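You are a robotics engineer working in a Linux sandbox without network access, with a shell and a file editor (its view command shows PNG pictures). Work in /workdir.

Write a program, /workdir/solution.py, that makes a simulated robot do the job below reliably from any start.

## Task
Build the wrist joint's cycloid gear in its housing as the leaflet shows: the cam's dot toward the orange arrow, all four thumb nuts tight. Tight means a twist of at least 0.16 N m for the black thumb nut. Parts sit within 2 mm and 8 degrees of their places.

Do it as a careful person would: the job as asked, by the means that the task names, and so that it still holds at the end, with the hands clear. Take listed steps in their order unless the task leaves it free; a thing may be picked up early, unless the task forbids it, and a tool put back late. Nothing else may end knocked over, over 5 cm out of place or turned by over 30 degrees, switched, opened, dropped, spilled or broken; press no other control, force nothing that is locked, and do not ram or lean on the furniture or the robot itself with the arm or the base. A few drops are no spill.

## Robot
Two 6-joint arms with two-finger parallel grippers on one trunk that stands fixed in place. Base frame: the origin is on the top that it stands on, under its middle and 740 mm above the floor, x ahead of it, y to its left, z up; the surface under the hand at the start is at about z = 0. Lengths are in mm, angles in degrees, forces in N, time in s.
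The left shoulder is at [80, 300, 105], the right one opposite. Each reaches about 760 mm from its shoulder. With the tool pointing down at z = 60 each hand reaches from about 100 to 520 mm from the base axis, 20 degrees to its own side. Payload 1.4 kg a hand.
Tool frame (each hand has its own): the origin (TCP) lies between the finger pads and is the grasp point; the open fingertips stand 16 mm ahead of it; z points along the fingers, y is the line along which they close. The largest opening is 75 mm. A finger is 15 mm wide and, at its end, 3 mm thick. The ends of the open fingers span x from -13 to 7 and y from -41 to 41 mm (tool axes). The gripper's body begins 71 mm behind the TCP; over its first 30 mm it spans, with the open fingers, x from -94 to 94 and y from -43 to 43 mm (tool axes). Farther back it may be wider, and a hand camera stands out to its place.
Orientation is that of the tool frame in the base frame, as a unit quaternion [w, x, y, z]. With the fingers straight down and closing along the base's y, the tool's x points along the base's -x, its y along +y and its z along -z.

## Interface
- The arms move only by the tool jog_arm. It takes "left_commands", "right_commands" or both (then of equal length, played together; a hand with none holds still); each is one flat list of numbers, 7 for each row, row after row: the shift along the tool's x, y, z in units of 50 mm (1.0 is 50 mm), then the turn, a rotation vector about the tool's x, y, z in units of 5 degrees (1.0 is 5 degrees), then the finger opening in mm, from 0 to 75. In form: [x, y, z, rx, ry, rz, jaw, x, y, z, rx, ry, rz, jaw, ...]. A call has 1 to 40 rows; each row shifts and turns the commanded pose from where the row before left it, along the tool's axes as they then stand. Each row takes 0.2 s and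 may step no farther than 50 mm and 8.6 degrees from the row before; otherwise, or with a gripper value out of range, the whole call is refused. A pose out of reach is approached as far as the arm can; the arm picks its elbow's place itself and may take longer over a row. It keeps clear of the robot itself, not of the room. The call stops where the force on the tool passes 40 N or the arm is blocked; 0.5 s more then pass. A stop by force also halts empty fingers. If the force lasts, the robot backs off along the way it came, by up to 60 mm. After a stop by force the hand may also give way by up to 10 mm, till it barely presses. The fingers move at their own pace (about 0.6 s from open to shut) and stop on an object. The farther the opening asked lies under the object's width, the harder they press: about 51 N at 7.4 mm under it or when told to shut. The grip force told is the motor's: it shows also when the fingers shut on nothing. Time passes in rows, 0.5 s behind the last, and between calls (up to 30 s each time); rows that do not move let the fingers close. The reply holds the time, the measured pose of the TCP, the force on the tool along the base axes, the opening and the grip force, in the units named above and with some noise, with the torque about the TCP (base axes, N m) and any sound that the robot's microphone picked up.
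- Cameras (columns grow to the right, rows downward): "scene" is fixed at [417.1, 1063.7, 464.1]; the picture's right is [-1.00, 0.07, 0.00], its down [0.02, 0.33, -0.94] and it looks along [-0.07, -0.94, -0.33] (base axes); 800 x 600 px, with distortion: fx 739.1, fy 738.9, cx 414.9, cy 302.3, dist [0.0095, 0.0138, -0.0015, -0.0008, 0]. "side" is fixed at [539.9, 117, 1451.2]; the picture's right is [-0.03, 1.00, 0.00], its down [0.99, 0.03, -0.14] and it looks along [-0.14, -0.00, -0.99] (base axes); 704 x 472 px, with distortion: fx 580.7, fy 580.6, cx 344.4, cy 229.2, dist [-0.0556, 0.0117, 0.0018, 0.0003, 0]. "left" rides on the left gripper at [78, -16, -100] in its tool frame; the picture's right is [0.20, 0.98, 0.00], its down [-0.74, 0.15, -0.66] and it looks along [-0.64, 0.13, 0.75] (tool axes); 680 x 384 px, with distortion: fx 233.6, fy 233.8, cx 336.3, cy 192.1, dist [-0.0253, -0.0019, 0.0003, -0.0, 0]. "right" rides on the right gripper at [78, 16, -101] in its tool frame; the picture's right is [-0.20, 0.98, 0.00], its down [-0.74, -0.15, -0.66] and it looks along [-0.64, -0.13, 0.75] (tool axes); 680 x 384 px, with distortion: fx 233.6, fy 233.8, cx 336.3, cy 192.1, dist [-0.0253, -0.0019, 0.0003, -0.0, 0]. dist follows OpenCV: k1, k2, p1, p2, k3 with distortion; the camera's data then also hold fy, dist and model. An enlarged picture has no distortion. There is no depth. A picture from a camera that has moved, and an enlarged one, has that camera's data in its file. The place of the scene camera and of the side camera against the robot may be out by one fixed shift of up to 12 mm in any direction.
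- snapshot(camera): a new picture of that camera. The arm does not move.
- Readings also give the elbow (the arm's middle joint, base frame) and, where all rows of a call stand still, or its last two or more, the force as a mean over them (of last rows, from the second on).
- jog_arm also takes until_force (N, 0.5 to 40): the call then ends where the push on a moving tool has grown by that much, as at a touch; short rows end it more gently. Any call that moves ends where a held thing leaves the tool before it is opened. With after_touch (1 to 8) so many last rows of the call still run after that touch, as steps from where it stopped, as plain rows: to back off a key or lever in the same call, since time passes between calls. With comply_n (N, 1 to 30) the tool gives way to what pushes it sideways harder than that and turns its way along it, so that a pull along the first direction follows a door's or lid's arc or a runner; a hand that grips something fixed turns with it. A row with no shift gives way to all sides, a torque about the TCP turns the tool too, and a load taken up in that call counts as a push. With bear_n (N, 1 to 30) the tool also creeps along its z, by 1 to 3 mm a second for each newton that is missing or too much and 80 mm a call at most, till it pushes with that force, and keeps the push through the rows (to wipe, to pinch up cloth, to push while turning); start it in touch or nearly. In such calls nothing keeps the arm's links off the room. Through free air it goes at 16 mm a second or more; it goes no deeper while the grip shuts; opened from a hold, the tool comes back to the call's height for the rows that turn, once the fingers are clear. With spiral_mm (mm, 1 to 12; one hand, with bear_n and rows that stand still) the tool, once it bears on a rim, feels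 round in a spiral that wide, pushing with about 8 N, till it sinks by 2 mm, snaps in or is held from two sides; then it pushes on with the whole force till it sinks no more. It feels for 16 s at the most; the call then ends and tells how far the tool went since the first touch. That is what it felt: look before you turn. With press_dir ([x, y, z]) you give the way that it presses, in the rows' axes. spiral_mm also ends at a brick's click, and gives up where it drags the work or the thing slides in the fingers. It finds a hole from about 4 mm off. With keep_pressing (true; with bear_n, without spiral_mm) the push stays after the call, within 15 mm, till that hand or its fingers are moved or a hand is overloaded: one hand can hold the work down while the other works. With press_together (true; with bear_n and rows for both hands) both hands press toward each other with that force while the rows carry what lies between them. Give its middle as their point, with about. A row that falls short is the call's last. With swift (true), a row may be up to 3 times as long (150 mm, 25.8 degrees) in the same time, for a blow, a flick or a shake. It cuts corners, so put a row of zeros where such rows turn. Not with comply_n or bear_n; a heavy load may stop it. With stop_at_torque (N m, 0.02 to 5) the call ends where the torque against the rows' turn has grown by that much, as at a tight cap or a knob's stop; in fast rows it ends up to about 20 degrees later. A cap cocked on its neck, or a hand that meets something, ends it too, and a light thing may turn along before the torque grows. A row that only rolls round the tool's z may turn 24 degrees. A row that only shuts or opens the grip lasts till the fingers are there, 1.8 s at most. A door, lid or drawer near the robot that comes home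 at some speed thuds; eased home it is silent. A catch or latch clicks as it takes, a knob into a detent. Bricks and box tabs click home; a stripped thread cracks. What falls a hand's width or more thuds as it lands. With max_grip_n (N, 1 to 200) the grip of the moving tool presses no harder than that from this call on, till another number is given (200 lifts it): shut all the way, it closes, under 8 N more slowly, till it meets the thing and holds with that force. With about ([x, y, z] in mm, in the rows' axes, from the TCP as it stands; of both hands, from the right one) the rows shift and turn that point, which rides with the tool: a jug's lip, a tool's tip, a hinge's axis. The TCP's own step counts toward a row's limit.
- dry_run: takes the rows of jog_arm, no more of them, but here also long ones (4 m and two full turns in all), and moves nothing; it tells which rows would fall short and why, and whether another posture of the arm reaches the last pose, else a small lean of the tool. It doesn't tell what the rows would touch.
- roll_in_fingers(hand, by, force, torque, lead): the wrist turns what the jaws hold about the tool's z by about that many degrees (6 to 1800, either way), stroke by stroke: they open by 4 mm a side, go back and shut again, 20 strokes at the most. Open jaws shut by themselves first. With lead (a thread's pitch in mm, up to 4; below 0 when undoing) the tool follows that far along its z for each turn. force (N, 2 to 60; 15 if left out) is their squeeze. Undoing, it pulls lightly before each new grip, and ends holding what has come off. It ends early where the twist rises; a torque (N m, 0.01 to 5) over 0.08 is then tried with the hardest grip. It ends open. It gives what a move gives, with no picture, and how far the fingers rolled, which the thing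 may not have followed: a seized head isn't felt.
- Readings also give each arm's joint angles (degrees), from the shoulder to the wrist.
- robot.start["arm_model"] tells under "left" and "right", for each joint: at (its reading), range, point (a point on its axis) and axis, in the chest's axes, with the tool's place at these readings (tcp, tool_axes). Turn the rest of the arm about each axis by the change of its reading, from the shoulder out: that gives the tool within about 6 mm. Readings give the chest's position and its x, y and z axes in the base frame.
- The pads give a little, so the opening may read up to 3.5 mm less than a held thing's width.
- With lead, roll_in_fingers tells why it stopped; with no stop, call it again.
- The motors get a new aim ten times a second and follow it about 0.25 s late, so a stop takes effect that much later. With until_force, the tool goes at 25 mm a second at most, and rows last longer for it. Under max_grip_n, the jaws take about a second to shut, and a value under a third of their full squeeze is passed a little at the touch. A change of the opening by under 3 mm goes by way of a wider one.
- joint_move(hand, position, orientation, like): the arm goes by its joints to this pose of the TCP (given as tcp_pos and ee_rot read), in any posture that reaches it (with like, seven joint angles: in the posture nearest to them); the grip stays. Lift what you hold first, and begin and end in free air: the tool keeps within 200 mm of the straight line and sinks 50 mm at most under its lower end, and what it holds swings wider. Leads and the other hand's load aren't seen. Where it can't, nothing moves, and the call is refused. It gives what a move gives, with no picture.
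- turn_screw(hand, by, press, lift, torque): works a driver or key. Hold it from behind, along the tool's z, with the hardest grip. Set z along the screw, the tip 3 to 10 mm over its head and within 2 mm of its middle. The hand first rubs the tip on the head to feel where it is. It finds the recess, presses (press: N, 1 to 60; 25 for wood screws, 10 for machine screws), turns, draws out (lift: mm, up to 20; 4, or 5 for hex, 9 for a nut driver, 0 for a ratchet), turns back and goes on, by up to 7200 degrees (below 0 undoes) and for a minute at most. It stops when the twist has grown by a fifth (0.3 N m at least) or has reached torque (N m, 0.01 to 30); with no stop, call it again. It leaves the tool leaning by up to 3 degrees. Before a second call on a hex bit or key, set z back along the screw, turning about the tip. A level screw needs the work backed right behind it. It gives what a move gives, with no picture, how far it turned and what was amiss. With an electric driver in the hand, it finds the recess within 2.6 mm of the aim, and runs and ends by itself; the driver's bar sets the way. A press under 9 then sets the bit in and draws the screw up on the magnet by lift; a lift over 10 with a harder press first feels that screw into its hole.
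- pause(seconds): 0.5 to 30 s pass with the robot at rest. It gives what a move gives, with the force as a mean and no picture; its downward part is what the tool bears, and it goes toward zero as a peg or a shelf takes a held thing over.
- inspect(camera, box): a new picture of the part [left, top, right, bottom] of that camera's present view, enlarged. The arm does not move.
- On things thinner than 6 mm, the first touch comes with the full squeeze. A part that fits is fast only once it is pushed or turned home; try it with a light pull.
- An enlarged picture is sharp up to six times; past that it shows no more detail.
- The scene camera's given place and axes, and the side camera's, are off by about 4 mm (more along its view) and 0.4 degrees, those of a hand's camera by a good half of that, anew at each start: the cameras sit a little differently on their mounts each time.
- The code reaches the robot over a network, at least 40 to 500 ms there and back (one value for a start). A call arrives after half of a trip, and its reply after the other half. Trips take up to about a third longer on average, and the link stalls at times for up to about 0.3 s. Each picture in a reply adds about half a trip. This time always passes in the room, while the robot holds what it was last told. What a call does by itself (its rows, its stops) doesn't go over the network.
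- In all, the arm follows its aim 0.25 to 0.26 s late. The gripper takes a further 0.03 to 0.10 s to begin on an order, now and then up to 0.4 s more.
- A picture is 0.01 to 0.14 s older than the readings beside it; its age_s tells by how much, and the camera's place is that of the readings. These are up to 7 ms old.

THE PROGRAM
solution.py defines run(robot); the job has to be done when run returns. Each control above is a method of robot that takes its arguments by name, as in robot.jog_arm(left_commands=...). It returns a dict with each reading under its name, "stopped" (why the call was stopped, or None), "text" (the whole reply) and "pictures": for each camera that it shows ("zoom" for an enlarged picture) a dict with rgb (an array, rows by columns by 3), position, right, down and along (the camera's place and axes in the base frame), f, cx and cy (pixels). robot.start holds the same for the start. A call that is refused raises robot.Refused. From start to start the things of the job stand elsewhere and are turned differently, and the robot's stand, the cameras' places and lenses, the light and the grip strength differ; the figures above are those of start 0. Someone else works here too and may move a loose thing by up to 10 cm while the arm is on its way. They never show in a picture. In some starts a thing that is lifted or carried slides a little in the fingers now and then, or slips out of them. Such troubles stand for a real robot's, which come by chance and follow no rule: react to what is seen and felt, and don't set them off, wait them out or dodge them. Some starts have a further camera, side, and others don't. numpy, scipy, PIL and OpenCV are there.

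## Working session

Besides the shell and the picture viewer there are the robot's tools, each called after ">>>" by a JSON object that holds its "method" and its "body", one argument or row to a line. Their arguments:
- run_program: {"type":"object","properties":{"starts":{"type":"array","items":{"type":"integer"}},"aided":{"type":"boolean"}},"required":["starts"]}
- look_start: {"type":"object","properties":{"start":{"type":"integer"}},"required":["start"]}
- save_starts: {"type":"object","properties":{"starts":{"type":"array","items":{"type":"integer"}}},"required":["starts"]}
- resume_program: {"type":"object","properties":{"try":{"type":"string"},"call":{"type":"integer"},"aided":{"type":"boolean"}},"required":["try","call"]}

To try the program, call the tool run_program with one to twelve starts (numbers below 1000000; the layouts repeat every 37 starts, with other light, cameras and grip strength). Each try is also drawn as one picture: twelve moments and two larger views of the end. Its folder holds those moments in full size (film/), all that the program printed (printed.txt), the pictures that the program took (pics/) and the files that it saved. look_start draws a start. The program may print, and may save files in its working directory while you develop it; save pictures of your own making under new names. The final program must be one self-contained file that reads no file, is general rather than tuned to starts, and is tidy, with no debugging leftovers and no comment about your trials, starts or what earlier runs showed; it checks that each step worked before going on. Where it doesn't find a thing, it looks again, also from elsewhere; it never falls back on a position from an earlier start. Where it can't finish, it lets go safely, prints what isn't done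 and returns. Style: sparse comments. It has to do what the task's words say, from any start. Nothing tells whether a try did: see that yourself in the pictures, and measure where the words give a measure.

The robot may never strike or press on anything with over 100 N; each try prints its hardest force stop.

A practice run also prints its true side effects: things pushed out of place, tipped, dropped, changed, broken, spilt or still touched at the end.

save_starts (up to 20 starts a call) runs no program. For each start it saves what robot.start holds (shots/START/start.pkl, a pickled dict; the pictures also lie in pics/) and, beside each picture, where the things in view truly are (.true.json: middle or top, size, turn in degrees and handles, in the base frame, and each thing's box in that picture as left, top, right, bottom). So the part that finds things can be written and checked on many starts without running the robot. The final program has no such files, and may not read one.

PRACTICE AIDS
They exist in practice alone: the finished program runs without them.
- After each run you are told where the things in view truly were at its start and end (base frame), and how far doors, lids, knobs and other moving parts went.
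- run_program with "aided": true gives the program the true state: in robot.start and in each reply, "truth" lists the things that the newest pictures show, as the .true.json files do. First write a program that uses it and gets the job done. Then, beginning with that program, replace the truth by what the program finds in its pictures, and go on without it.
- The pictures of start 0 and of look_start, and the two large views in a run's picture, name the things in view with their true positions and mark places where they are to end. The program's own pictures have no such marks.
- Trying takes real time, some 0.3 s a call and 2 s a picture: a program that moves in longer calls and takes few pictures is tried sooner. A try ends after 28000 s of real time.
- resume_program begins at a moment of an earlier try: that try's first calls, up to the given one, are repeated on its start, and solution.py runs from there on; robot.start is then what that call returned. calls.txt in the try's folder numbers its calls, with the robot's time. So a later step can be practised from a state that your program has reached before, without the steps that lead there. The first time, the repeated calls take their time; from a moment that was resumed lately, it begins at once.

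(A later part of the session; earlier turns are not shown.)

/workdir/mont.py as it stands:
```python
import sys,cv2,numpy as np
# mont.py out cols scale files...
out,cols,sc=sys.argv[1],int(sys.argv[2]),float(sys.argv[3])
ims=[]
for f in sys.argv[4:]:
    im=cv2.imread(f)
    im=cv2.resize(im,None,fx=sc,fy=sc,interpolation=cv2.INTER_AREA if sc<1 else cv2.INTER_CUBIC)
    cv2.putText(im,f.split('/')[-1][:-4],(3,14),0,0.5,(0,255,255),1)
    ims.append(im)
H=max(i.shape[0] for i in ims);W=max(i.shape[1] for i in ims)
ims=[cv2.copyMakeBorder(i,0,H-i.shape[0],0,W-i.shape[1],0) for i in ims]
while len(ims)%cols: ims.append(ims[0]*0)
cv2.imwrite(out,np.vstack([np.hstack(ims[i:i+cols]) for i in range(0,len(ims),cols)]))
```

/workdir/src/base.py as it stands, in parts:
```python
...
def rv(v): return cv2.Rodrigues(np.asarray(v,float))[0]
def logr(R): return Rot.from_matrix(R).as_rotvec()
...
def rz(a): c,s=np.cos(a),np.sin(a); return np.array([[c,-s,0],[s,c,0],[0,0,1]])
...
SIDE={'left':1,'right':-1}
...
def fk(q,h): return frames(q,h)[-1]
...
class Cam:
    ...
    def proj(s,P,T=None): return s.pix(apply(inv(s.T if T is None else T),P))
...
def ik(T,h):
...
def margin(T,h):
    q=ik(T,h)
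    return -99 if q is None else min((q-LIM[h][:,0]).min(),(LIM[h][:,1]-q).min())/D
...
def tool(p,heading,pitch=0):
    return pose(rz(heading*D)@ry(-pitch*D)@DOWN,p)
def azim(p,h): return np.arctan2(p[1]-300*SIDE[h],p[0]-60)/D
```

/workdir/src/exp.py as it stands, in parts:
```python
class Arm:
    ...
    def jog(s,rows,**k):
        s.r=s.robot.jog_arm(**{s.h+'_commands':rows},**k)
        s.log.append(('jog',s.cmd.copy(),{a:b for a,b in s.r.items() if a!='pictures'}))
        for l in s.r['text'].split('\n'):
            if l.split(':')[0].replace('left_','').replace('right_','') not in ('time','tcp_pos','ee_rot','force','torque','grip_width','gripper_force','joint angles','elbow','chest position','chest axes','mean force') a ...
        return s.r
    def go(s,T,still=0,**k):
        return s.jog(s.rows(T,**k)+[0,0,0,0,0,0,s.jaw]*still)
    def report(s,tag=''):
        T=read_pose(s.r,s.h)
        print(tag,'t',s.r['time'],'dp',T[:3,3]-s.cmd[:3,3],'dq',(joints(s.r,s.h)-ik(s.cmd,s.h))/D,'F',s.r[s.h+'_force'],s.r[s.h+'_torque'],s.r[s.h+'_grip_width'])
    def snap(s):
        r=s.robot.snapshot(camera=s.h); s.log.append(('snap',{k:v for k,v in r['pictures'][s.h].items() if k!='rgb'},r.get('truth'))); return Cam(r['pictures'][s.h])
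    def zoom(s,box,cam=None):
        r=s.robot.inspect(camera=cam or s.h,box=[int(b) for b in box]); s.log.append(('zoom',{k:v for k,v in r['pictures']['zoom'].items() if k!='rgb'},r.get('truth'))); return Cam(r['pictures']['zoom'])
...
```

>>> {"method": "run_program", "body": {
  "starts": [0],
  "aided": true
}}

```text
start 0: the program ran to its end; ended at 90 s after 89 calls; force stops 0; side effects: none; picture: runs/004_start0/film.png
truly, at the start (base frame, mm): eccentric cam middle [398.0, 217.0, 9.0], turned 151.0 degrees; bronze roller middle [437.0, 53.0, 8.0], turned 129.0 degrees; bronze roller middle [470.0, 155.0, 8.0], turned -99.0 degrees; bronze roller middle [725.0, 194.0, 8.0], turned -50.0 degrees; bronze roller middle [533.0, 258.0, 8.0], turned -103.0 degrees; bronze roller middle [496.0, 249.0, 8.0], turned -144.0 degrees; bronze roller middle [528.0, 340.0, 8.0], turned 64.0 degrees; bronze roller middle [295.0, 211.0, 8.0], turned -171.0 degrees; bronze roller middle [572.0, 398.0, 8.0], turned -78.0 degrees; cycloid disc middle [265.0, 296.0, 12.0], turned 118.0 degrees; output flange middle [90.0, 129.0, 20.0], turned 153.0 degrees; ball bearing middle [300.0, -251.0, 5.0], turned -135.0 degrees; gear cover middle [257.0, -53.0, 11.0], turned -133.0 degrees; black thumb nut middle [81.0, 27.0, 8.0], turned -90.0 degrees; black thumb nut middle [86.0, -72.0, 8.0], turned 84.0 degrees; black thumb nut middle [232.0, -201.0, 8.0], turned -112.0 degrees
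truly, at the end (base frame, mm): eccentric cam middle [398.0, 217.0, 9.0], turned 151.0 degrees; bronze roller middle [437.0, 53.0, 8.0], turned 129.0 degrees; bronze roller middle [470.0, 155.0, 8.0], turned -99.0 degrees; bronze roller middle [725.0, 194.0, 8.0], turned -50.0 degrees; bronze roller middle [533.0, 258.0, 8.0], turned -103.0 degrees; bronze roller middle [496.0, 249.0, 8.0], turned -144.0 degrees; bronze roller middle [528.0, 340.0, 8.0], turned 64.0 degrees; bronze roller middle [295.0, 211.0, 8.0], turned -171.0 degrees; bronze roller middle [572.0, 398.0, 8.0], turned -78.0 degrees; cycloid disc middle [265.0, 296.0, 12.0], turned 118.0 degrees; output flange middle [90.0, 129.0, 20.0], turned 153.0 degrees; ball bearing middle [300.0, -251.0, 5.0], turned -135.0 degrees; gear cover middle [257.0, -53.0, 11.0], turned -133.0 degrees; black thumb nut middle [81.0, 27.0, 8.0], turned -90.0 degrees; black thumb nut middle [86.0, -72.0, 8.0], turned 84.0 degrees; black thumb nut middle [232.0, -201.0, 8.0], turned -112.0 degrees
2, -0.01] 75.1
ax2 1 t 68.6 dp [  69.  -116.2   26. ] dq [-31.16  -1.17  13.22 -27.55 -40.6   98.39] F [-0.5, 0.5, 0.2] [-0.02, -0.01, 0.0] 75.1
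ax2 1.5 t 69.5 dp [  69.  -116.2   25.5] dq [-31.16  -1.17  13.33 -27.66 -40.6   98.39] F [0.2, 0.8, -0.2] [-0.01, -0.02, -0.04] 75.1
ax2 2 t 70.5 dp [  68.9 -116.2   25.1] dq [-31.16  -1.16  13.43 -27.77 -40.6   98.39] F [-1.1, -0.3, 0.1] [0.0, 0.02, 0.05] 75.1
ax2 3 t 71.5 dp [  68.1 -116.6   24.8] dq [-31.36  -1.25  13.55 -27.5  -40.6   98.09] F [0.3, 0.1, 0.0] [-0.02, -0.04, -0.01] 75.1
ax2 4 t 72.5 dp [  67.3 -116.8   23.7] dq [-31.46  -1.25  13.67 -27.52 -40.6   97.99] F [-1.1, 1.7, -0.9] [-0.02, 0.0, -0.01] 75.1
ax2 6 t 73.6 dp [  66.3 -117.3   22.7] dq [-31.66  -1.23  13.91 -27.58 -40.6   97.79] F [0.5, 0.0, -0.2] [-0.02, 0.03, 0.02] 75.1
ax2 5 t 74.5 dp [  66.7 -117.1   23.7] dq [-31.56  -1.24  13.69 -27.35 -40.6   97.79] F [0.5, 0.3, 0.2] [-0.01, 0.04, 0.01] 75.1
ax2 4 t 75.5 dp [  66.8 -117.    24.6] dq [-31.56  -1.25  13.47 -27.22 -40.6   97.79] F [-0.2, -0.7, -0.8] [0.0, 0.02, 0.03] 75.1
ax2 3 t 76.5 dp [  67.7 -116.7   25.7] dq [-31.36  -1.25  13.35 -27.3  -40.6   97.99] F [0.5, -1.7, 0.8] [0.04, -0.01, 0.04] 75.1
ax2 2 t 77.5 dp [  68.  -116.9   26.8] dq [-31.36  -1.26  13.03 -27.17 -40.6   98.09] F [0.2, -0.2, -0.7] [0.0, 0.0, 0.0] 75.1
ax2 1 t 78.5 dp [  69.5 -117.    28.1] dq [-31.16  -1.27  12.82 -27.25 -40.6   98.29] F [0.2, 1.0, 0.0] [-0.02, 0.01, -0.01] 75.1
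ax2 0 t 79.5 dp [  69.8 -117.    28.8] dq [-31.16  -1.28  12.8  -27.22 -40.6   98.29] F [-0.3, -0.8, 0.6] [0.03, 0.01, 0.03] 75.1
ax2 -2 t 80.5 dp [  71.2 -117.    31. ] dq [-30.96  -1.2   12.38 -27.27 -40.6   98.59] F [-0.1, 0.2, 0.3] [-0.01, -0.02, 0.01] 75.1
ax2 0 t 81.5 dp [  70.2 -117.    28.7] dq [-31.16  -1.18  12.7  -27.42 -40.6   98.39] F [-0.3, 0.1, -0.5] [-0.01, 0.02, -0.01] 75.1
real 91.15746188163757
jaw t 82.5 dp [  70.2 -117.    28.6] dq [-31.16  -1.18  12.8  -27.42 -40.6   98.39] F [-0.4, -0.1, 0.9] [-0.02, -0.01, 0.01] 75.1
jaw t 84.2 dp [  70.2 -117.1   28.5] dq [-31.16  -1.18  12.8  -27.52 -40.8   98.39] F [-0.2, 0.0, -0.7] [0.01, 0.0, 0.01] 49.7
jaw t 85.9 dp [  70.4 -117.2   28.5] dq [-31.16  -1.18  12.8  -27.62 -40.7   98.39] F [1.1, 0.0, 0.1] [0.01, 0.02, -0.01] 30.1
jaw t 87.5 dp [  70.4 -116.5   27.5] dq [-31.06  -1.18  13.   -27.72 -40.7   98.49] F [0.3, -0.8, 0.9] [0.0, 0.0, 0.02] 14.2
jaw t 89.2 dp [  70.3 -116.6   27.5] dq [-31.06  -1.18  13.   -27.72 -40.7   98.49] F [0.7, 0.2, -0.4] [0.02, -0.02, -0.01] 0.2
```

```bash
cd /workdir; R=$(ls -d runs/* | tail -1); echo $R; cat $R/printed.txt; ls $R/pics/*png | xargs -n1 basename | tr '\n' ' '
```

```text
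runs/004_start0
margin 2.83634843217012
view t 2.5 dp [ 1.4 -1.5  0.7] dq [-0.05  0.15 -0.49 -0.06  0.   -0.3 ] F [-0.1, 0.5, -0.5] [0.0, -0.01, -0.02] 75.1
real 5.507144927978516
margin 20.96713410982657
view t 5.6 dp [ 1.   -0.87 -0.1 ] dq [-0.05  0.61 -0.57  0.27 -0.   -0.  ] F [1.0, -0.7, 0.9] [0.03, 0.01, 0.0] 75.1
real 10.845568895339966
margin 17.310060259727912
view t 9.9 dp [0.  1.4 0.4] dq [ 0.28 -0.23  0.17  0.01  0.18  0.14] F [0.0, 0.2, -0.2] [-0.01, 0.02, 0.01] 75.1
real 17.32407855987549
margin 17.310060259727912
view t 15.8 dp [-0.6 -0.9 -1.2] dq [-0.18  0.27 -0.13  0.21 -0.18 -0.04] F [-0.7, -0.4, -0.7] [0.03, -0.01, -0.01] 75.1
real 25.783854722976685
margin 14.509818100789404
view t 23.4 dp [ 0.6  0.1 -0.4] dq [ 0.13  0.23 -0.18  0.21  0.07  0.16] F [-0.2, 0.1, 0.2] [0.0, 0.02, 0.0] 75.1
real 34.0117723941803
margin 14.509818100789404
   ! left hand out of reach, approached as far as the arm can: row 6 (row 6: joint 6 at its end (1 is at the shoulder); short by 1.0 mm and 5.0 degrees)
view t 26.6 dp [-0.8 -2.  -1. ] dq [-15.03  -4.57   6.02  -1.29  -1.57 204.84] F [0.2, -0.2, 0.4] [0.01, -0.02, 0.0] 75.1
real 39.53931903839111
margin 48.909120226826595
   ! left hand out of reach, approached as far as the arm can: row 1 (row 1: joint 6 at its end (1 is at the shoulder); short by 2.0 mm and 6.0 degrees)
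view t 29.1 dp [ 33.47 -22.63   4.  ] dq [ -7.35  26.04 -29.29  38.45  -0.9  117.5 ] F [0.4, -0.6, 0.6] [-0.03, 0.0, -0.01] 75.1
real 43.9996292591095
margin 8.654006129581813
view t 33.0 dp [ 86.94 -33.06  28.6 ] dq [-20.35  -9.08  20.83 -28.35 -40.2  109.6 ] F [-0.4, -0.5, 0.4] [0.0, 0.03, 0.02] 75.1
real 49.49106311798096
base t 36.0 dp [  68.5 -115.2   26.6] dq [-31.16  -1.38  13.4  -27.42 -40.5   98.39] F [-0.1, -0.1, 0.6] [0.02, -0.01, 0.0] 75.1
ax0 0.5 t 37.0 dp [  68.5 -116.4   27.3] dq [-31.19  -1.38  13.23 -27.45 -40.5   98.26] F [0.0, 0.0, -1.3] [-0.02, 0.0, -0.02] 75.1
ax0 1 t 38.0 dp [  68.1 -116.4   27.3] dq [-31.22  -1.49  13.36 -27.47 -40.5   98.23] F [-0.7, 0.9, 1.0] [0.01, 0.0, -0.03] 75.1
ax0 1.5 t 39.1 dp [  67.8 -117.    25.9] dq [-31.26  -1.39  13.48 -27.6  -40.5   98.29] F [0.5, 0.5, -0.2] [0.01, 0.0, -0.03] 75.1
ax0 2 t 40.1 dp [  67.3 -117.    26. ] dq [-31.29  -1.49  13.61 -27.62 -40.5   98.16] F [0.3, 0.5, 0.8] [0.0, 0.01, -0.02] 75.1
ax0 3 t 41.1 dp [  66.  -118.4   25.5] dq [-31.55  -1.5   13.67 -27.67 -40.6   97.9 ] F [-0.2, 0.3, -0.2] [0.01, 0.02, -0.04] 75.1
ax0 4 t 42.2 dp [  64.7 -118.8   25.4] dq [-31.71  -1.7   13.92 -27.72 -40.6   97.74] F [-0.9, 0.7, -0.5] [0.0, 0.0, -0.02] 75.1
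ax0 6 t 43.2 dp [  61.7 -120.7   23.6] dq [-32.14  -1.71  14.44 -27.83 -40.6   97.21] F [-0.2, 0.2, 0.0] [-0.01, 0.02, 0.03] 75.1
ax0 5 t 44.2 dp [  63.1 -120.3   23.8] dq [-31.98  -1.61  14.08 -27.77 -40.6   97.37] F [-0.6, 0.2, 0.0] [-0.02, 0.02, -0.02] 75.1
ax0 4 t 45.2 dp [  64.1 -120.3   23.8] dq [-31.91  -1.4   13.82 -27.72 -40.6   97.34] F [-0.7, 0.3, -0.1] [-0.01, 0.0, 0.0] 75.1
ax0 3 t 46.2 dp [  65.5 -119.8   24.1] dq [-31.75  -1.2   13.57 -27.67 -40.6   97.5 ] F [-1.4, -0.3, -0.3] [0.0, 0.0, 0.0] 75.1
ax0 2 t 47.2 dp [  66.9 -119.1   24.5] dq [-31.59  -0.99  13.31 -27.62 -40.6   97.86] F [-0.4, -1.0, -0.2] [0.01, -0.03, -0.04] 75.1
ax0 1 t 48.2 dp [  67.9 -119.1   24.4] dq [-31.52  -0.79  13.06 -27.57 -40.6   97.93] F [0.1, -0.4, 0.0] [-0.03, 0.0, -0.03] 75.1
ax0 0 t 49.2 dp [  69.5 -117.8   25.2] dq [-31.26  -0.68  12.8  -27.42 -40.6   98.19] F [-1.1, -0.2, -0.1] [-0.01, 0.01, 0.04] 75.1
ax0 -2 t 50.2 dp [  72.8 -116.1   27.6] dq [-30.83  -0.77  12.3  -27.33 -40.5   98.72] F [-0.1, -1.1, 0.0] [0.01, 0.02, 0.0] 75.1
ax0 0 t 51.3 dp [  70.5 -116.9   27.4] dq [-31.06  -1.08  12.8  -27.42 -40.6   98.59] F [0.1, 0.3, -0.2] [0.0, -0.03, 0.0] 75.1
ax1 0.5 t 52.3 dp [  70.8 -117.3   27.4] dq [-31.04  -1.04  12.75 -27.51 -40.6   98.51] F [-0.4, 0.6, 0.7] [0.04, 0.05, -0.01] 75.1
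ax1 1 t 53.3 dp [  70.6 -118.    27.6] dq [-31.22  -1.    12.7  -27.5  -40.6   98.43] F [-0.2, -0.2, 1.3] [0.04, 0.02, 0.01] 75.1
ax1 1.5 t 54.2 dp [  70.7 -118.5   27.8] dq [-31.3   -0.96  12.65 -27.39 -40.6   98.35] F [-1.2, 0.4, 0.7] [-0.02, -0.03, -0.01] 75.1
ax1 2 t 55.2 dp [  71.7 -119.7   28.6] dq [-31.28  -0.72  12.1  -27.28 -40.6   98.27] F [-0.4, 0.6, -0.1] [-0.01, 0.03, 0.0] 75.1
ax1 3 t 56.4 dp [  71.7 -120.7   28.7] dq [-31.44  -0.64  12.   -27.27 -40.6   98.11] F [0.2, -0.1, 0.0] [0.01, 0.01, 0.02] 75.1
ax1 4 t 57.4 dp [  72.7 -123.6   29.7] dq [-31.71  -0.26  11.31 -27.05 -40.6   97.94] F [-0.2, 0.5, -0.1] [-0.01, 0.0, 0.03] 75.1
ax1 6 t 58.4 dp [  73.7 -125.6   30.1] dq [-31.83  -0.    10.91 -27.01 -40.6   97.62] F [-1.5, 2.9, -0.4] [0.01, 0.01, 0.04] 75.1
ax1 5 t 59.5 dp [  73.3 -125.    30.3] dq [-31.77  -0.08  11.01 -27.03 -40.6   97.78] F [-0.2, -0.7, 0.1] [-0.01, 0.0, -0.02] 75.1
ax1 4 t 60.5 dp [  73.3 -124.    30.2] dq [-31.61  -0.16  11.11 -27.05 -40.6   97.94] F [0.0, 0.0, -0.5] [-0.03, 0.02, 0.01] 75.1
ax1 3 t 61.5 dp [  72.4 -121.9   28.1] dq [-31.44  -0.24  11.6  -27.17 -40.6   98.11] F [0.2, -0.4, 0.2] [-0.01, 0.03, 0.03] 75.1
ax1 2 t 62.5 dp [  72.  -121.2   28. ] dq [-31.38  -0.32  11.8  -27.18 -40.6   98.17] F [0.8, -0.1, 0.7] [0.0, -0.03, 0.02] 75.1
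ax1 1 t 63.6 dp [  71.2 -118.5   26.9] dq [-31.22  -0.7   12.4  -27.2  -40.6   98.33] F [0.7, -0.4, 0.2] [0.04, -0.02, -0.04] 75.1
ax1 0 t 64.6 dp [  70.8 -116.2   26.3] dq [-30.96  -0.88  12.7  -27.32 -40.6   98.49] F [0.4, 0.0, 0.0] [0.0, 0.01, 0.02] 75.1
ax1 -2 t 65.6 dp [  68.7 -113.2   25.6] dq [-30.84  -1.44  13.61 -27.56 -40.6   98.81] F [0.0, -1.5, 0.4] [-0.02, 0.01, -0.03] 75.1
ax1 0 t 66.6 dp [  69.6 -115.3   26. ] dq [-31.06  -1.18  13.2  -27.42 -40.6   98.49] F [-0.3, 0.2, -0.5] [-0.02, -0.01, 0.01] 75.1
ax2 0.5 t 67.6 dp [  69.6 -115.8   26. ] dq [-31.06  -1.18  13.21 -27.54 -40.6   98.49] F [0.0, 0.9, -0.6] [0.02, 0.02, -0.01] 75.1
ax2 1 t 68.6 dp [  69.  -116.2   26. ] dq [-31.16  -1.17  13.22 -27.55 -40.6   98.39] F [-0.5, 0.5, 0.2] [-0.02, -0.01, 0.0] 75.1
ax2 1.5 t 69.5 dp [  69.  -116.2   25.5] dq [-31.16  -1.17  13.33 -27.66 -40.6   98.39] F [0.2, 0.8, -0.2] [-0.01, -0.02, -0.04] 75.1
ax2 2 t 70.5 dp [  68.9 -116.2   25.1] dq [-31.16  -1.16  13.43 -27.77 -40.6   98.39] F [-1.1, -0.3, 0.1] [0.0, 0.02, 0.05] 75.1
ax2 3 t 71.5 dp [  68.1 -116.6   24.8] dq [-31.36  -1.25  13.55 -27.5  -40.6   98.09] F [0.3, 0.1, 0.0] [-0.02, -0.04, -0.01] 75.1
ax2 4 t 72.5 dp [  67.3 -116.8   23.7] dq [-31.46  -1.25  13.67 -27.52 -40.6   97.99] F [-1.1, 1.7, -0.9] [-0.02, 0.0, -0.01] 75.1
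ax2 6 t 73.6 dp [  66.3 -117.3   22.7] dq [-31.66  -1.23  13.91 -27.58 -40.6   97.79] F [0.5, 0.0, -0.2] [-0.02, 0.03, 0.02] 75.1
ax2 5 t 74.5 dp [  66.7 -117.1   23.7] dq [-31.56  -1.24  13.69 -27.35 -40.6   97.79] F [0.5, 0.3, 0.2] [-0.01, 0.04, 0.01] 75.1
ax2 4 t 75.5 dp [  66.8 -117.    24.6] dq [-31.56  -1.25  13.47 -27.22 -40.6   97.79] F [-0.2, -0.7, -0.8] [0.0, 0.02, 0.03] 75.1
ax2 3 t 76.5 dp [  67.7 -116.7   25.7] dq [-31.36  -1.25  13.35 -27.3  -40.6   97.99] F [0.5, -1.7, 0.8] [0.04, -0.01, 0.04] 75.1
ax2 2 t 77.5 dp [  68.  -116.9   26.8] dq [-31.36  -1.26  13.03 -27.17 -40.6   98.09] F [0.2, -0.2, -0.7] [0.0, 0.0, 0.0] 75.1
ax2 1 t 78.5 dp [  69.5 -117.    28.1] dq [-31.16  -1.27  12.82 -27.25 -40.6   98.29] F [0.2, 1.0, 0.0] [-0.02, 0.01, -0.01] 75.1
ax2 0 t 79.5 dp [  69.8 -117.    28.8] dq [-31.16  -1.28  12.8  -27.22 -40.6   98.29] F [-0.3, -0.8, 0.6] [0.03, 0.01, 0.03] 75.1
ax2 -2 t 80.5 dp [  71.2 -117.    31. ] dq [-30.96  -1.2   12.38 -27.27 -40.6   98.59] F [-0.1, 0.2, 0.3] [-0.01, -0.02, 0.01] 75.1
ax2 0 t 81.5 dp [  70.2 -117.    28.7] dq [-31.16  -1.18  12.7  -27.42 -40.6   98.39] F [-0.3, 0.1, -0.5] [-0.01, 0.02, -0.01] 75.1
real 91.15746188163757
jaw t 82.5 dp [  70.2 -117.    28.6] dq [-31.16  -1.18  12.8  -27.42 -40.6   98.39] F [-0.4, -0.1, 0.9] [-0.02, -0.01, 0.01] 75.1
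jaw t 84.2 dp [  70.2 -117.1   28.5] dq [-31.16  -1.18  12.8  -27.52 -40.8   98.39] F [-0.2, 0.0, -0.7] [0.01, 0.0, 0.01] 49.7
jaw t 85.9 dp [  70.4 -117.2   28.5] dq [-31.16  -1.18  12.8  -27.62 -40.7   98.39] F [1.1, 0.0, 0.1] [0.01, 0.02, -0.01] 30.1
jaw t 87.5 dp [  70.4 -116.5   27.5] dq [-31.06  -1.18  13.   -27.72 -40.7   98.49] F [0.3, -0.8, 0.9] [0.0, 0.0, 0.02] 14.2
jaw t 89.2 dp [  70.3 -116.6   27.5] dq [-31.06  -1.18  13.   -27.72 -40.7   98.49] F [0.7, 0.2, -0.4] [0.02, -0.02, -0.01] 0.2
000_left.png 000_right.png 000_scene.png 000_side.png 002_left.png 003_zoom.png 004_zoom.png 007_left.png 008_zoom.png 009_zoom.png 011_left.png 012_zoom.png 013_zoom.png 016_left.png 017_zoom.png 019_zoom.png 022_left.png 023_zoom.png 024_zoom.png 026_left.png 027_zoom.png 028_zoom.png 031_left.png 032_zoom.png 033_zoom.png 035_left.png 036_zoom.png 037_zoom.png 093_left.png 096_left.png 098_left.png 100_left.png 103_left.png 104_zoom.png 
```

```bash
cd /workdir; P=runs/004_start0/pics; python3 mont.py v/a.png 3 1 $P/002_left.png $P/003_zoom.png $P/004_zoom.png $P/011_left.png $P/012_zoom.png $P/013_zoom.png $P/016_left.png $P/017_zoom.png $P/019_zoom.png $P/022_left.png $P/023_zoom.png $P/024_zoom.png $P/096_left.png $P/100_left.png $P/104_zoom.png
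```

```text
(no output)
```

View /workdir/v/a.png

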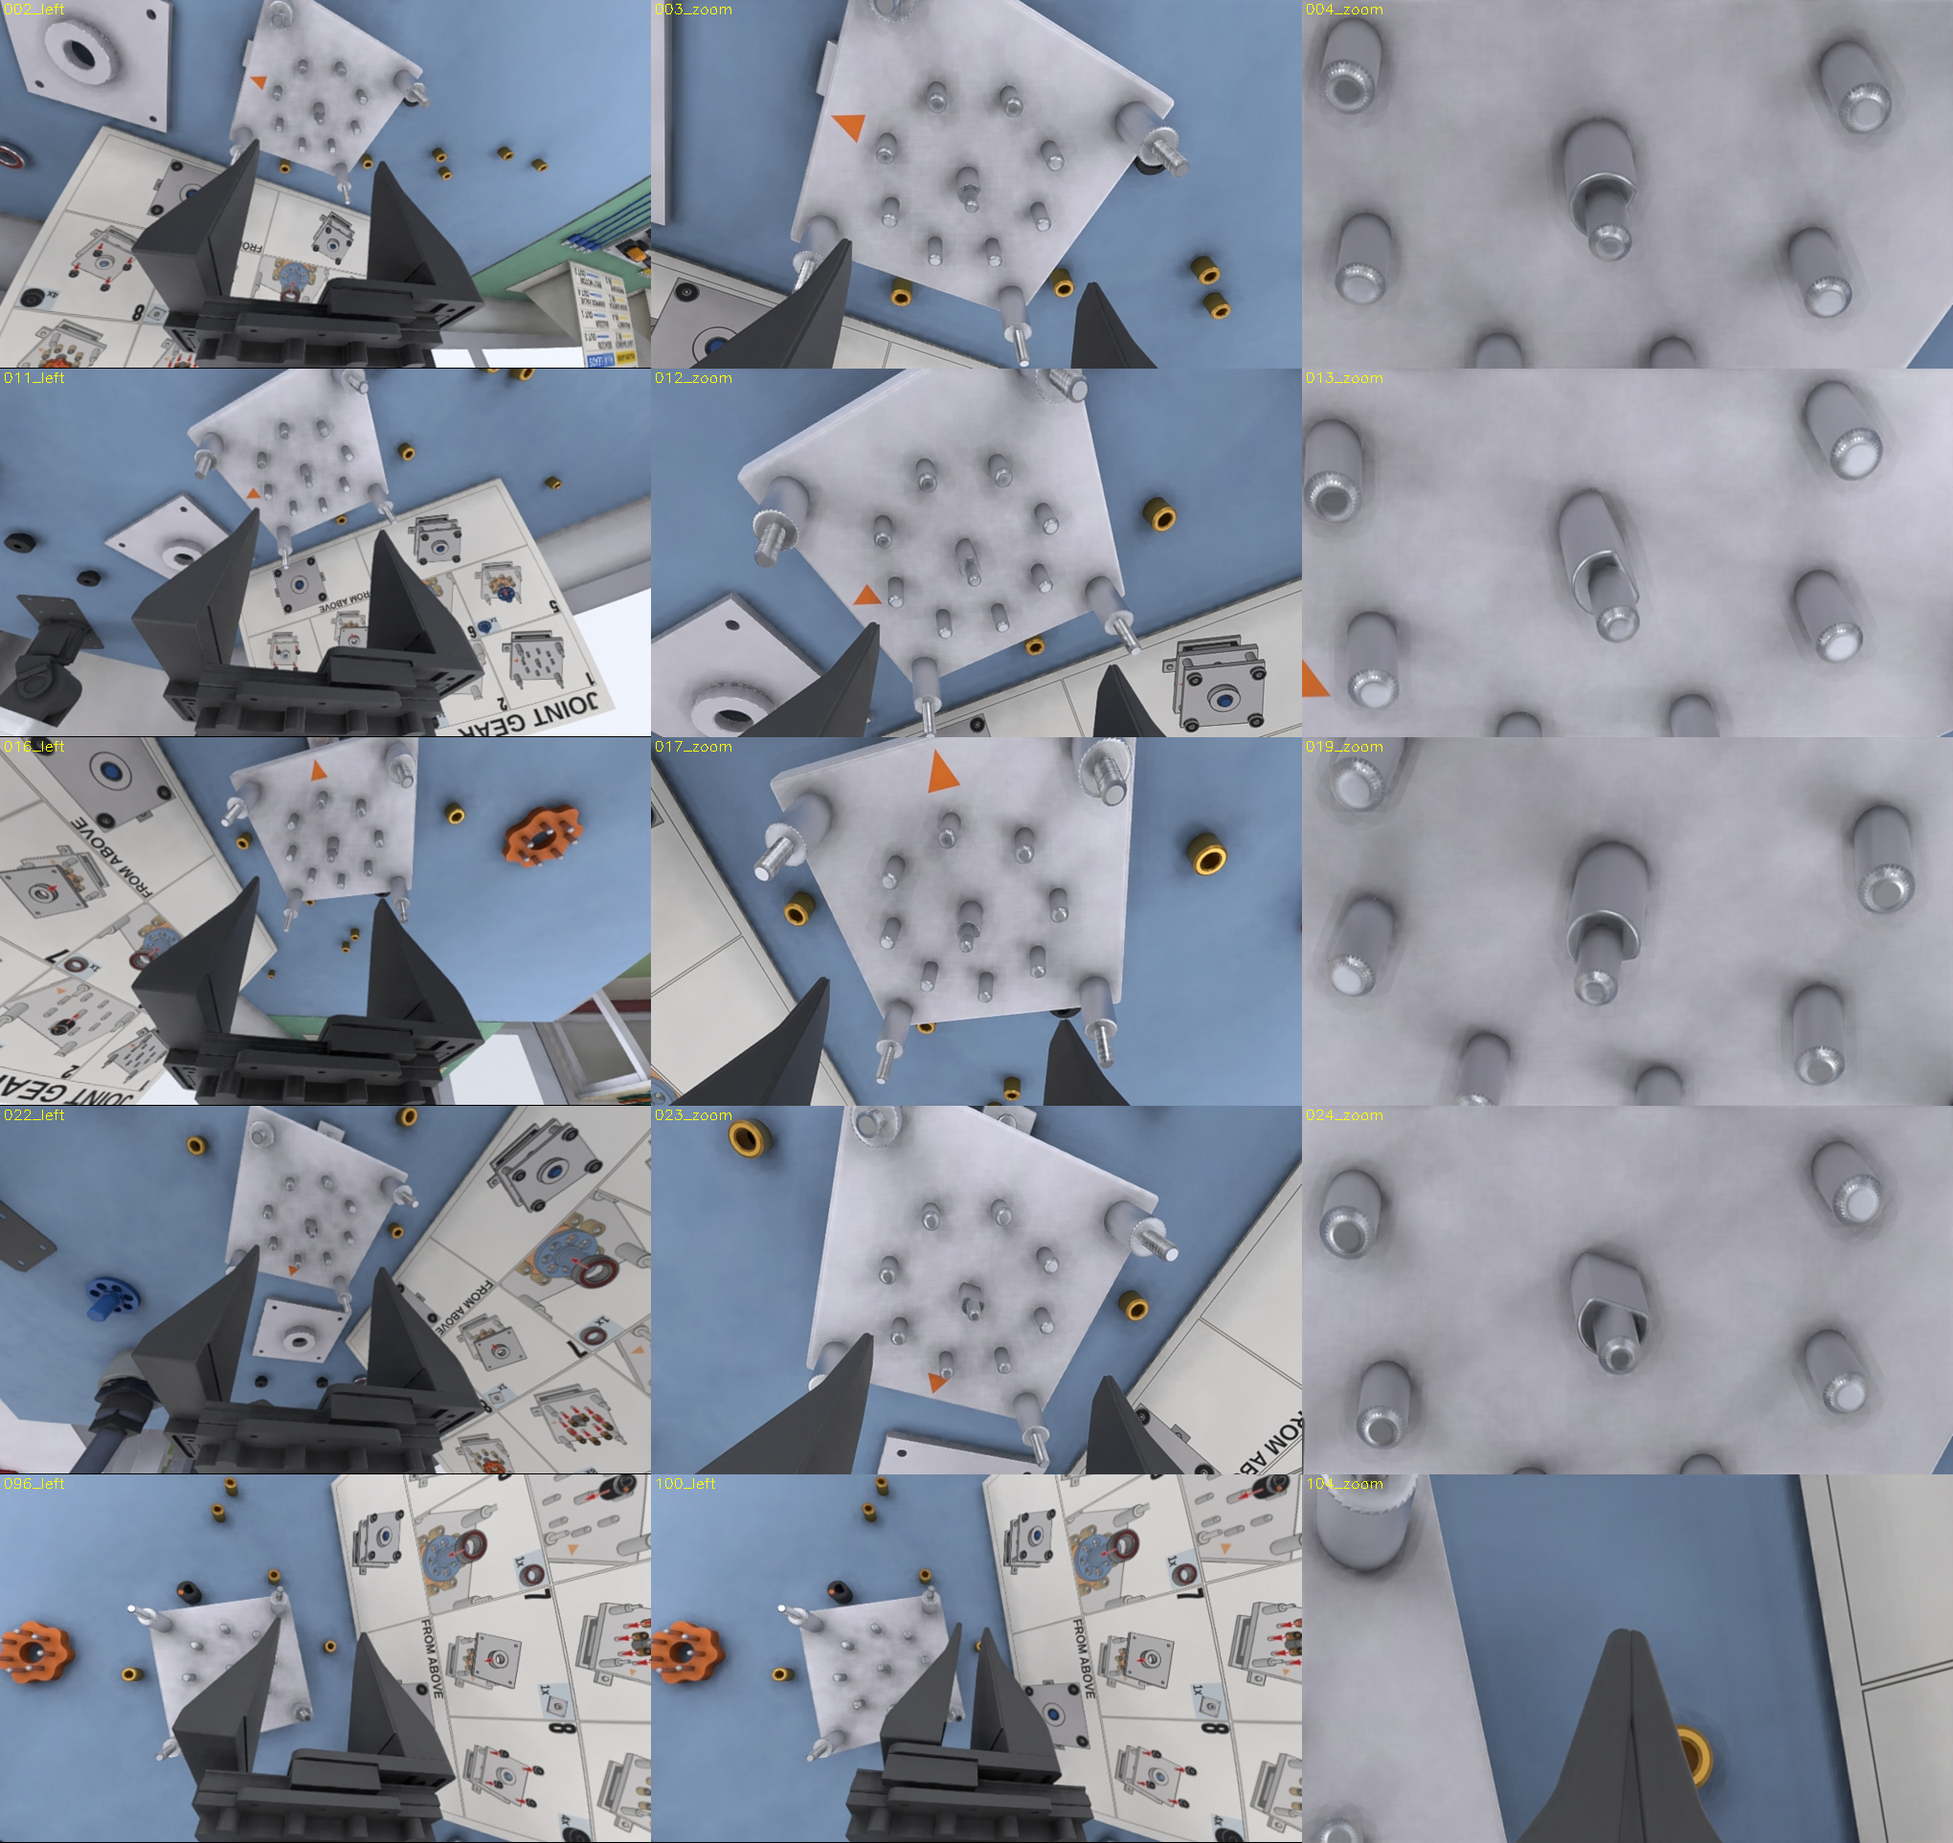

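```bash
cd /workdir; cat >> src/exp.py <<'E'
def jgo(A,T,still=0):
    q0=ik(A.cmd,A.h); q1=ik(T,A.h)
    n=1
    while True:
        P=[fk(q0+(q1-q0)*i/n,A.h) for i in range(n+1)]
        if all(np.linalg.norm(a[:3,3]-b[:3,3])<40 and np.linalg.norm(logr(a[:3,:3].T@b[:3,:3]))<8*D for a,b in zip(P,P[1:])): break
        n+=1
    rows=[]
    for p in P[1:]: rows+=A.rows(p,n=1)
    rows+=[0,0,0,0,0,0,A.jaw]*still
    for i in range(0,len(rows),280): A.jog(rows[i:i+280])
def tilted(p,h,hd,pitch,side=0):
    az=azim(p,h); T=tool(p,az+hd,0); T[:3,:3]=rv(rz(az*D)@[side*D,-pitch*D,0])@T[:3,:3]; return T
def zoomat(A,c,P,r):
    uv=c.proj(P); w=max(57,c.K[0,0]*r/np.linalg.norm(c.T[:3,3]-P)*680/384); hh=w*384/680
    u=np.clip(uv[0],w,680-w); v=np.clip(uv[1],hh,384-hh)
    return A.zoom([u-w,v-hh,u+w,v+hh])
E
cat > e2.py <<'E'
def run(robot):
    t0=time.time()
    sc=robot.start['pictures']['scene']['position'][0]
    h,H={417.1:('left',(354,123)),142.1:('left',(316,84)),-462.:('right',(367,-135)),-102.:('right',(328,-210))}[round(float(sc),1)]
    A=Arm(robot,h); H=np.array([*H,50.]); az=azim(H,h)
    if sc==417.1:
        A.zoom([230,200,480,400],'scene')
    for hd,pitch,side,back,z in ((0,10,0,20,150),(0,35,0,100,160),(0,25,0,150,200),(-40,10,0,30,150),(-85,10,0,20,150),(-40,20,20,60,160),(0,0,-20,60,140),(40,20,-20,60,160),(85,10,0,20,150),(40,10,0,30,150),(0,10,0,20,150),(0,10,0,20,130),(0,10,0,20,150),(0,20,0,190,120)):
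        p=H-rz((az+hd)*D)@[back,0,0]; p[2]=z
        T=tilted(p,h,hd,pitch,side)
        if margin(T,h)<2: print('skip',hd,pitch); continue
        jgo(A,T,still=1); A.report('view'); A.snap()
    print('real',time.time()-t0)
    seen=set()
    for t in robot.start['truth']:
        P=np.array(t['centre']); d=np.hypot(P[0]-60,P[1]-300*SIDE[h])
        if t['name'] in seen or not 190<d<440: continue
        seen.add(t['name'])
        z=125 if np.linalg.norm((P-H)[:2])<170 else 70
        for hd,pitch,back in ((0,0,-20),(0,20,90)):
            p=P-rz(azim(P,h)*D)@[back,0,0]; p[2]=z
            T=tilted(p,h,hd,pitch)
            if margin(T,h)<2: T=tilted(p,h,hd,pitch+15)
            if margin(T,h)<2: print('skip',t['name']); continue
            jgo(A,T,still=1); c=A.snap(); zoomat(A,c,P,t['size'][0]*.75+8); print(t['name'],len(A.log))
        if z<100: jgo(A,tilted([p[0],p[1],130],h,0,20))
    if sc==417.1:
        for hd in (0,90):
            jgo(A,tool([370,300,120],hd))
            for jaw in (75,0):
                A.jaw=jaw; A.go(A.cmd,still=2); A.snap(); A.zoom([260,200,520,395],'scene')
    print('real',time.time()-t0)
    pickle.dump(A.log,open('log.pkl','wb'))
E
cat src/base.py src/exp.py e2.py > solution.py
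```

```text
(no output)
```

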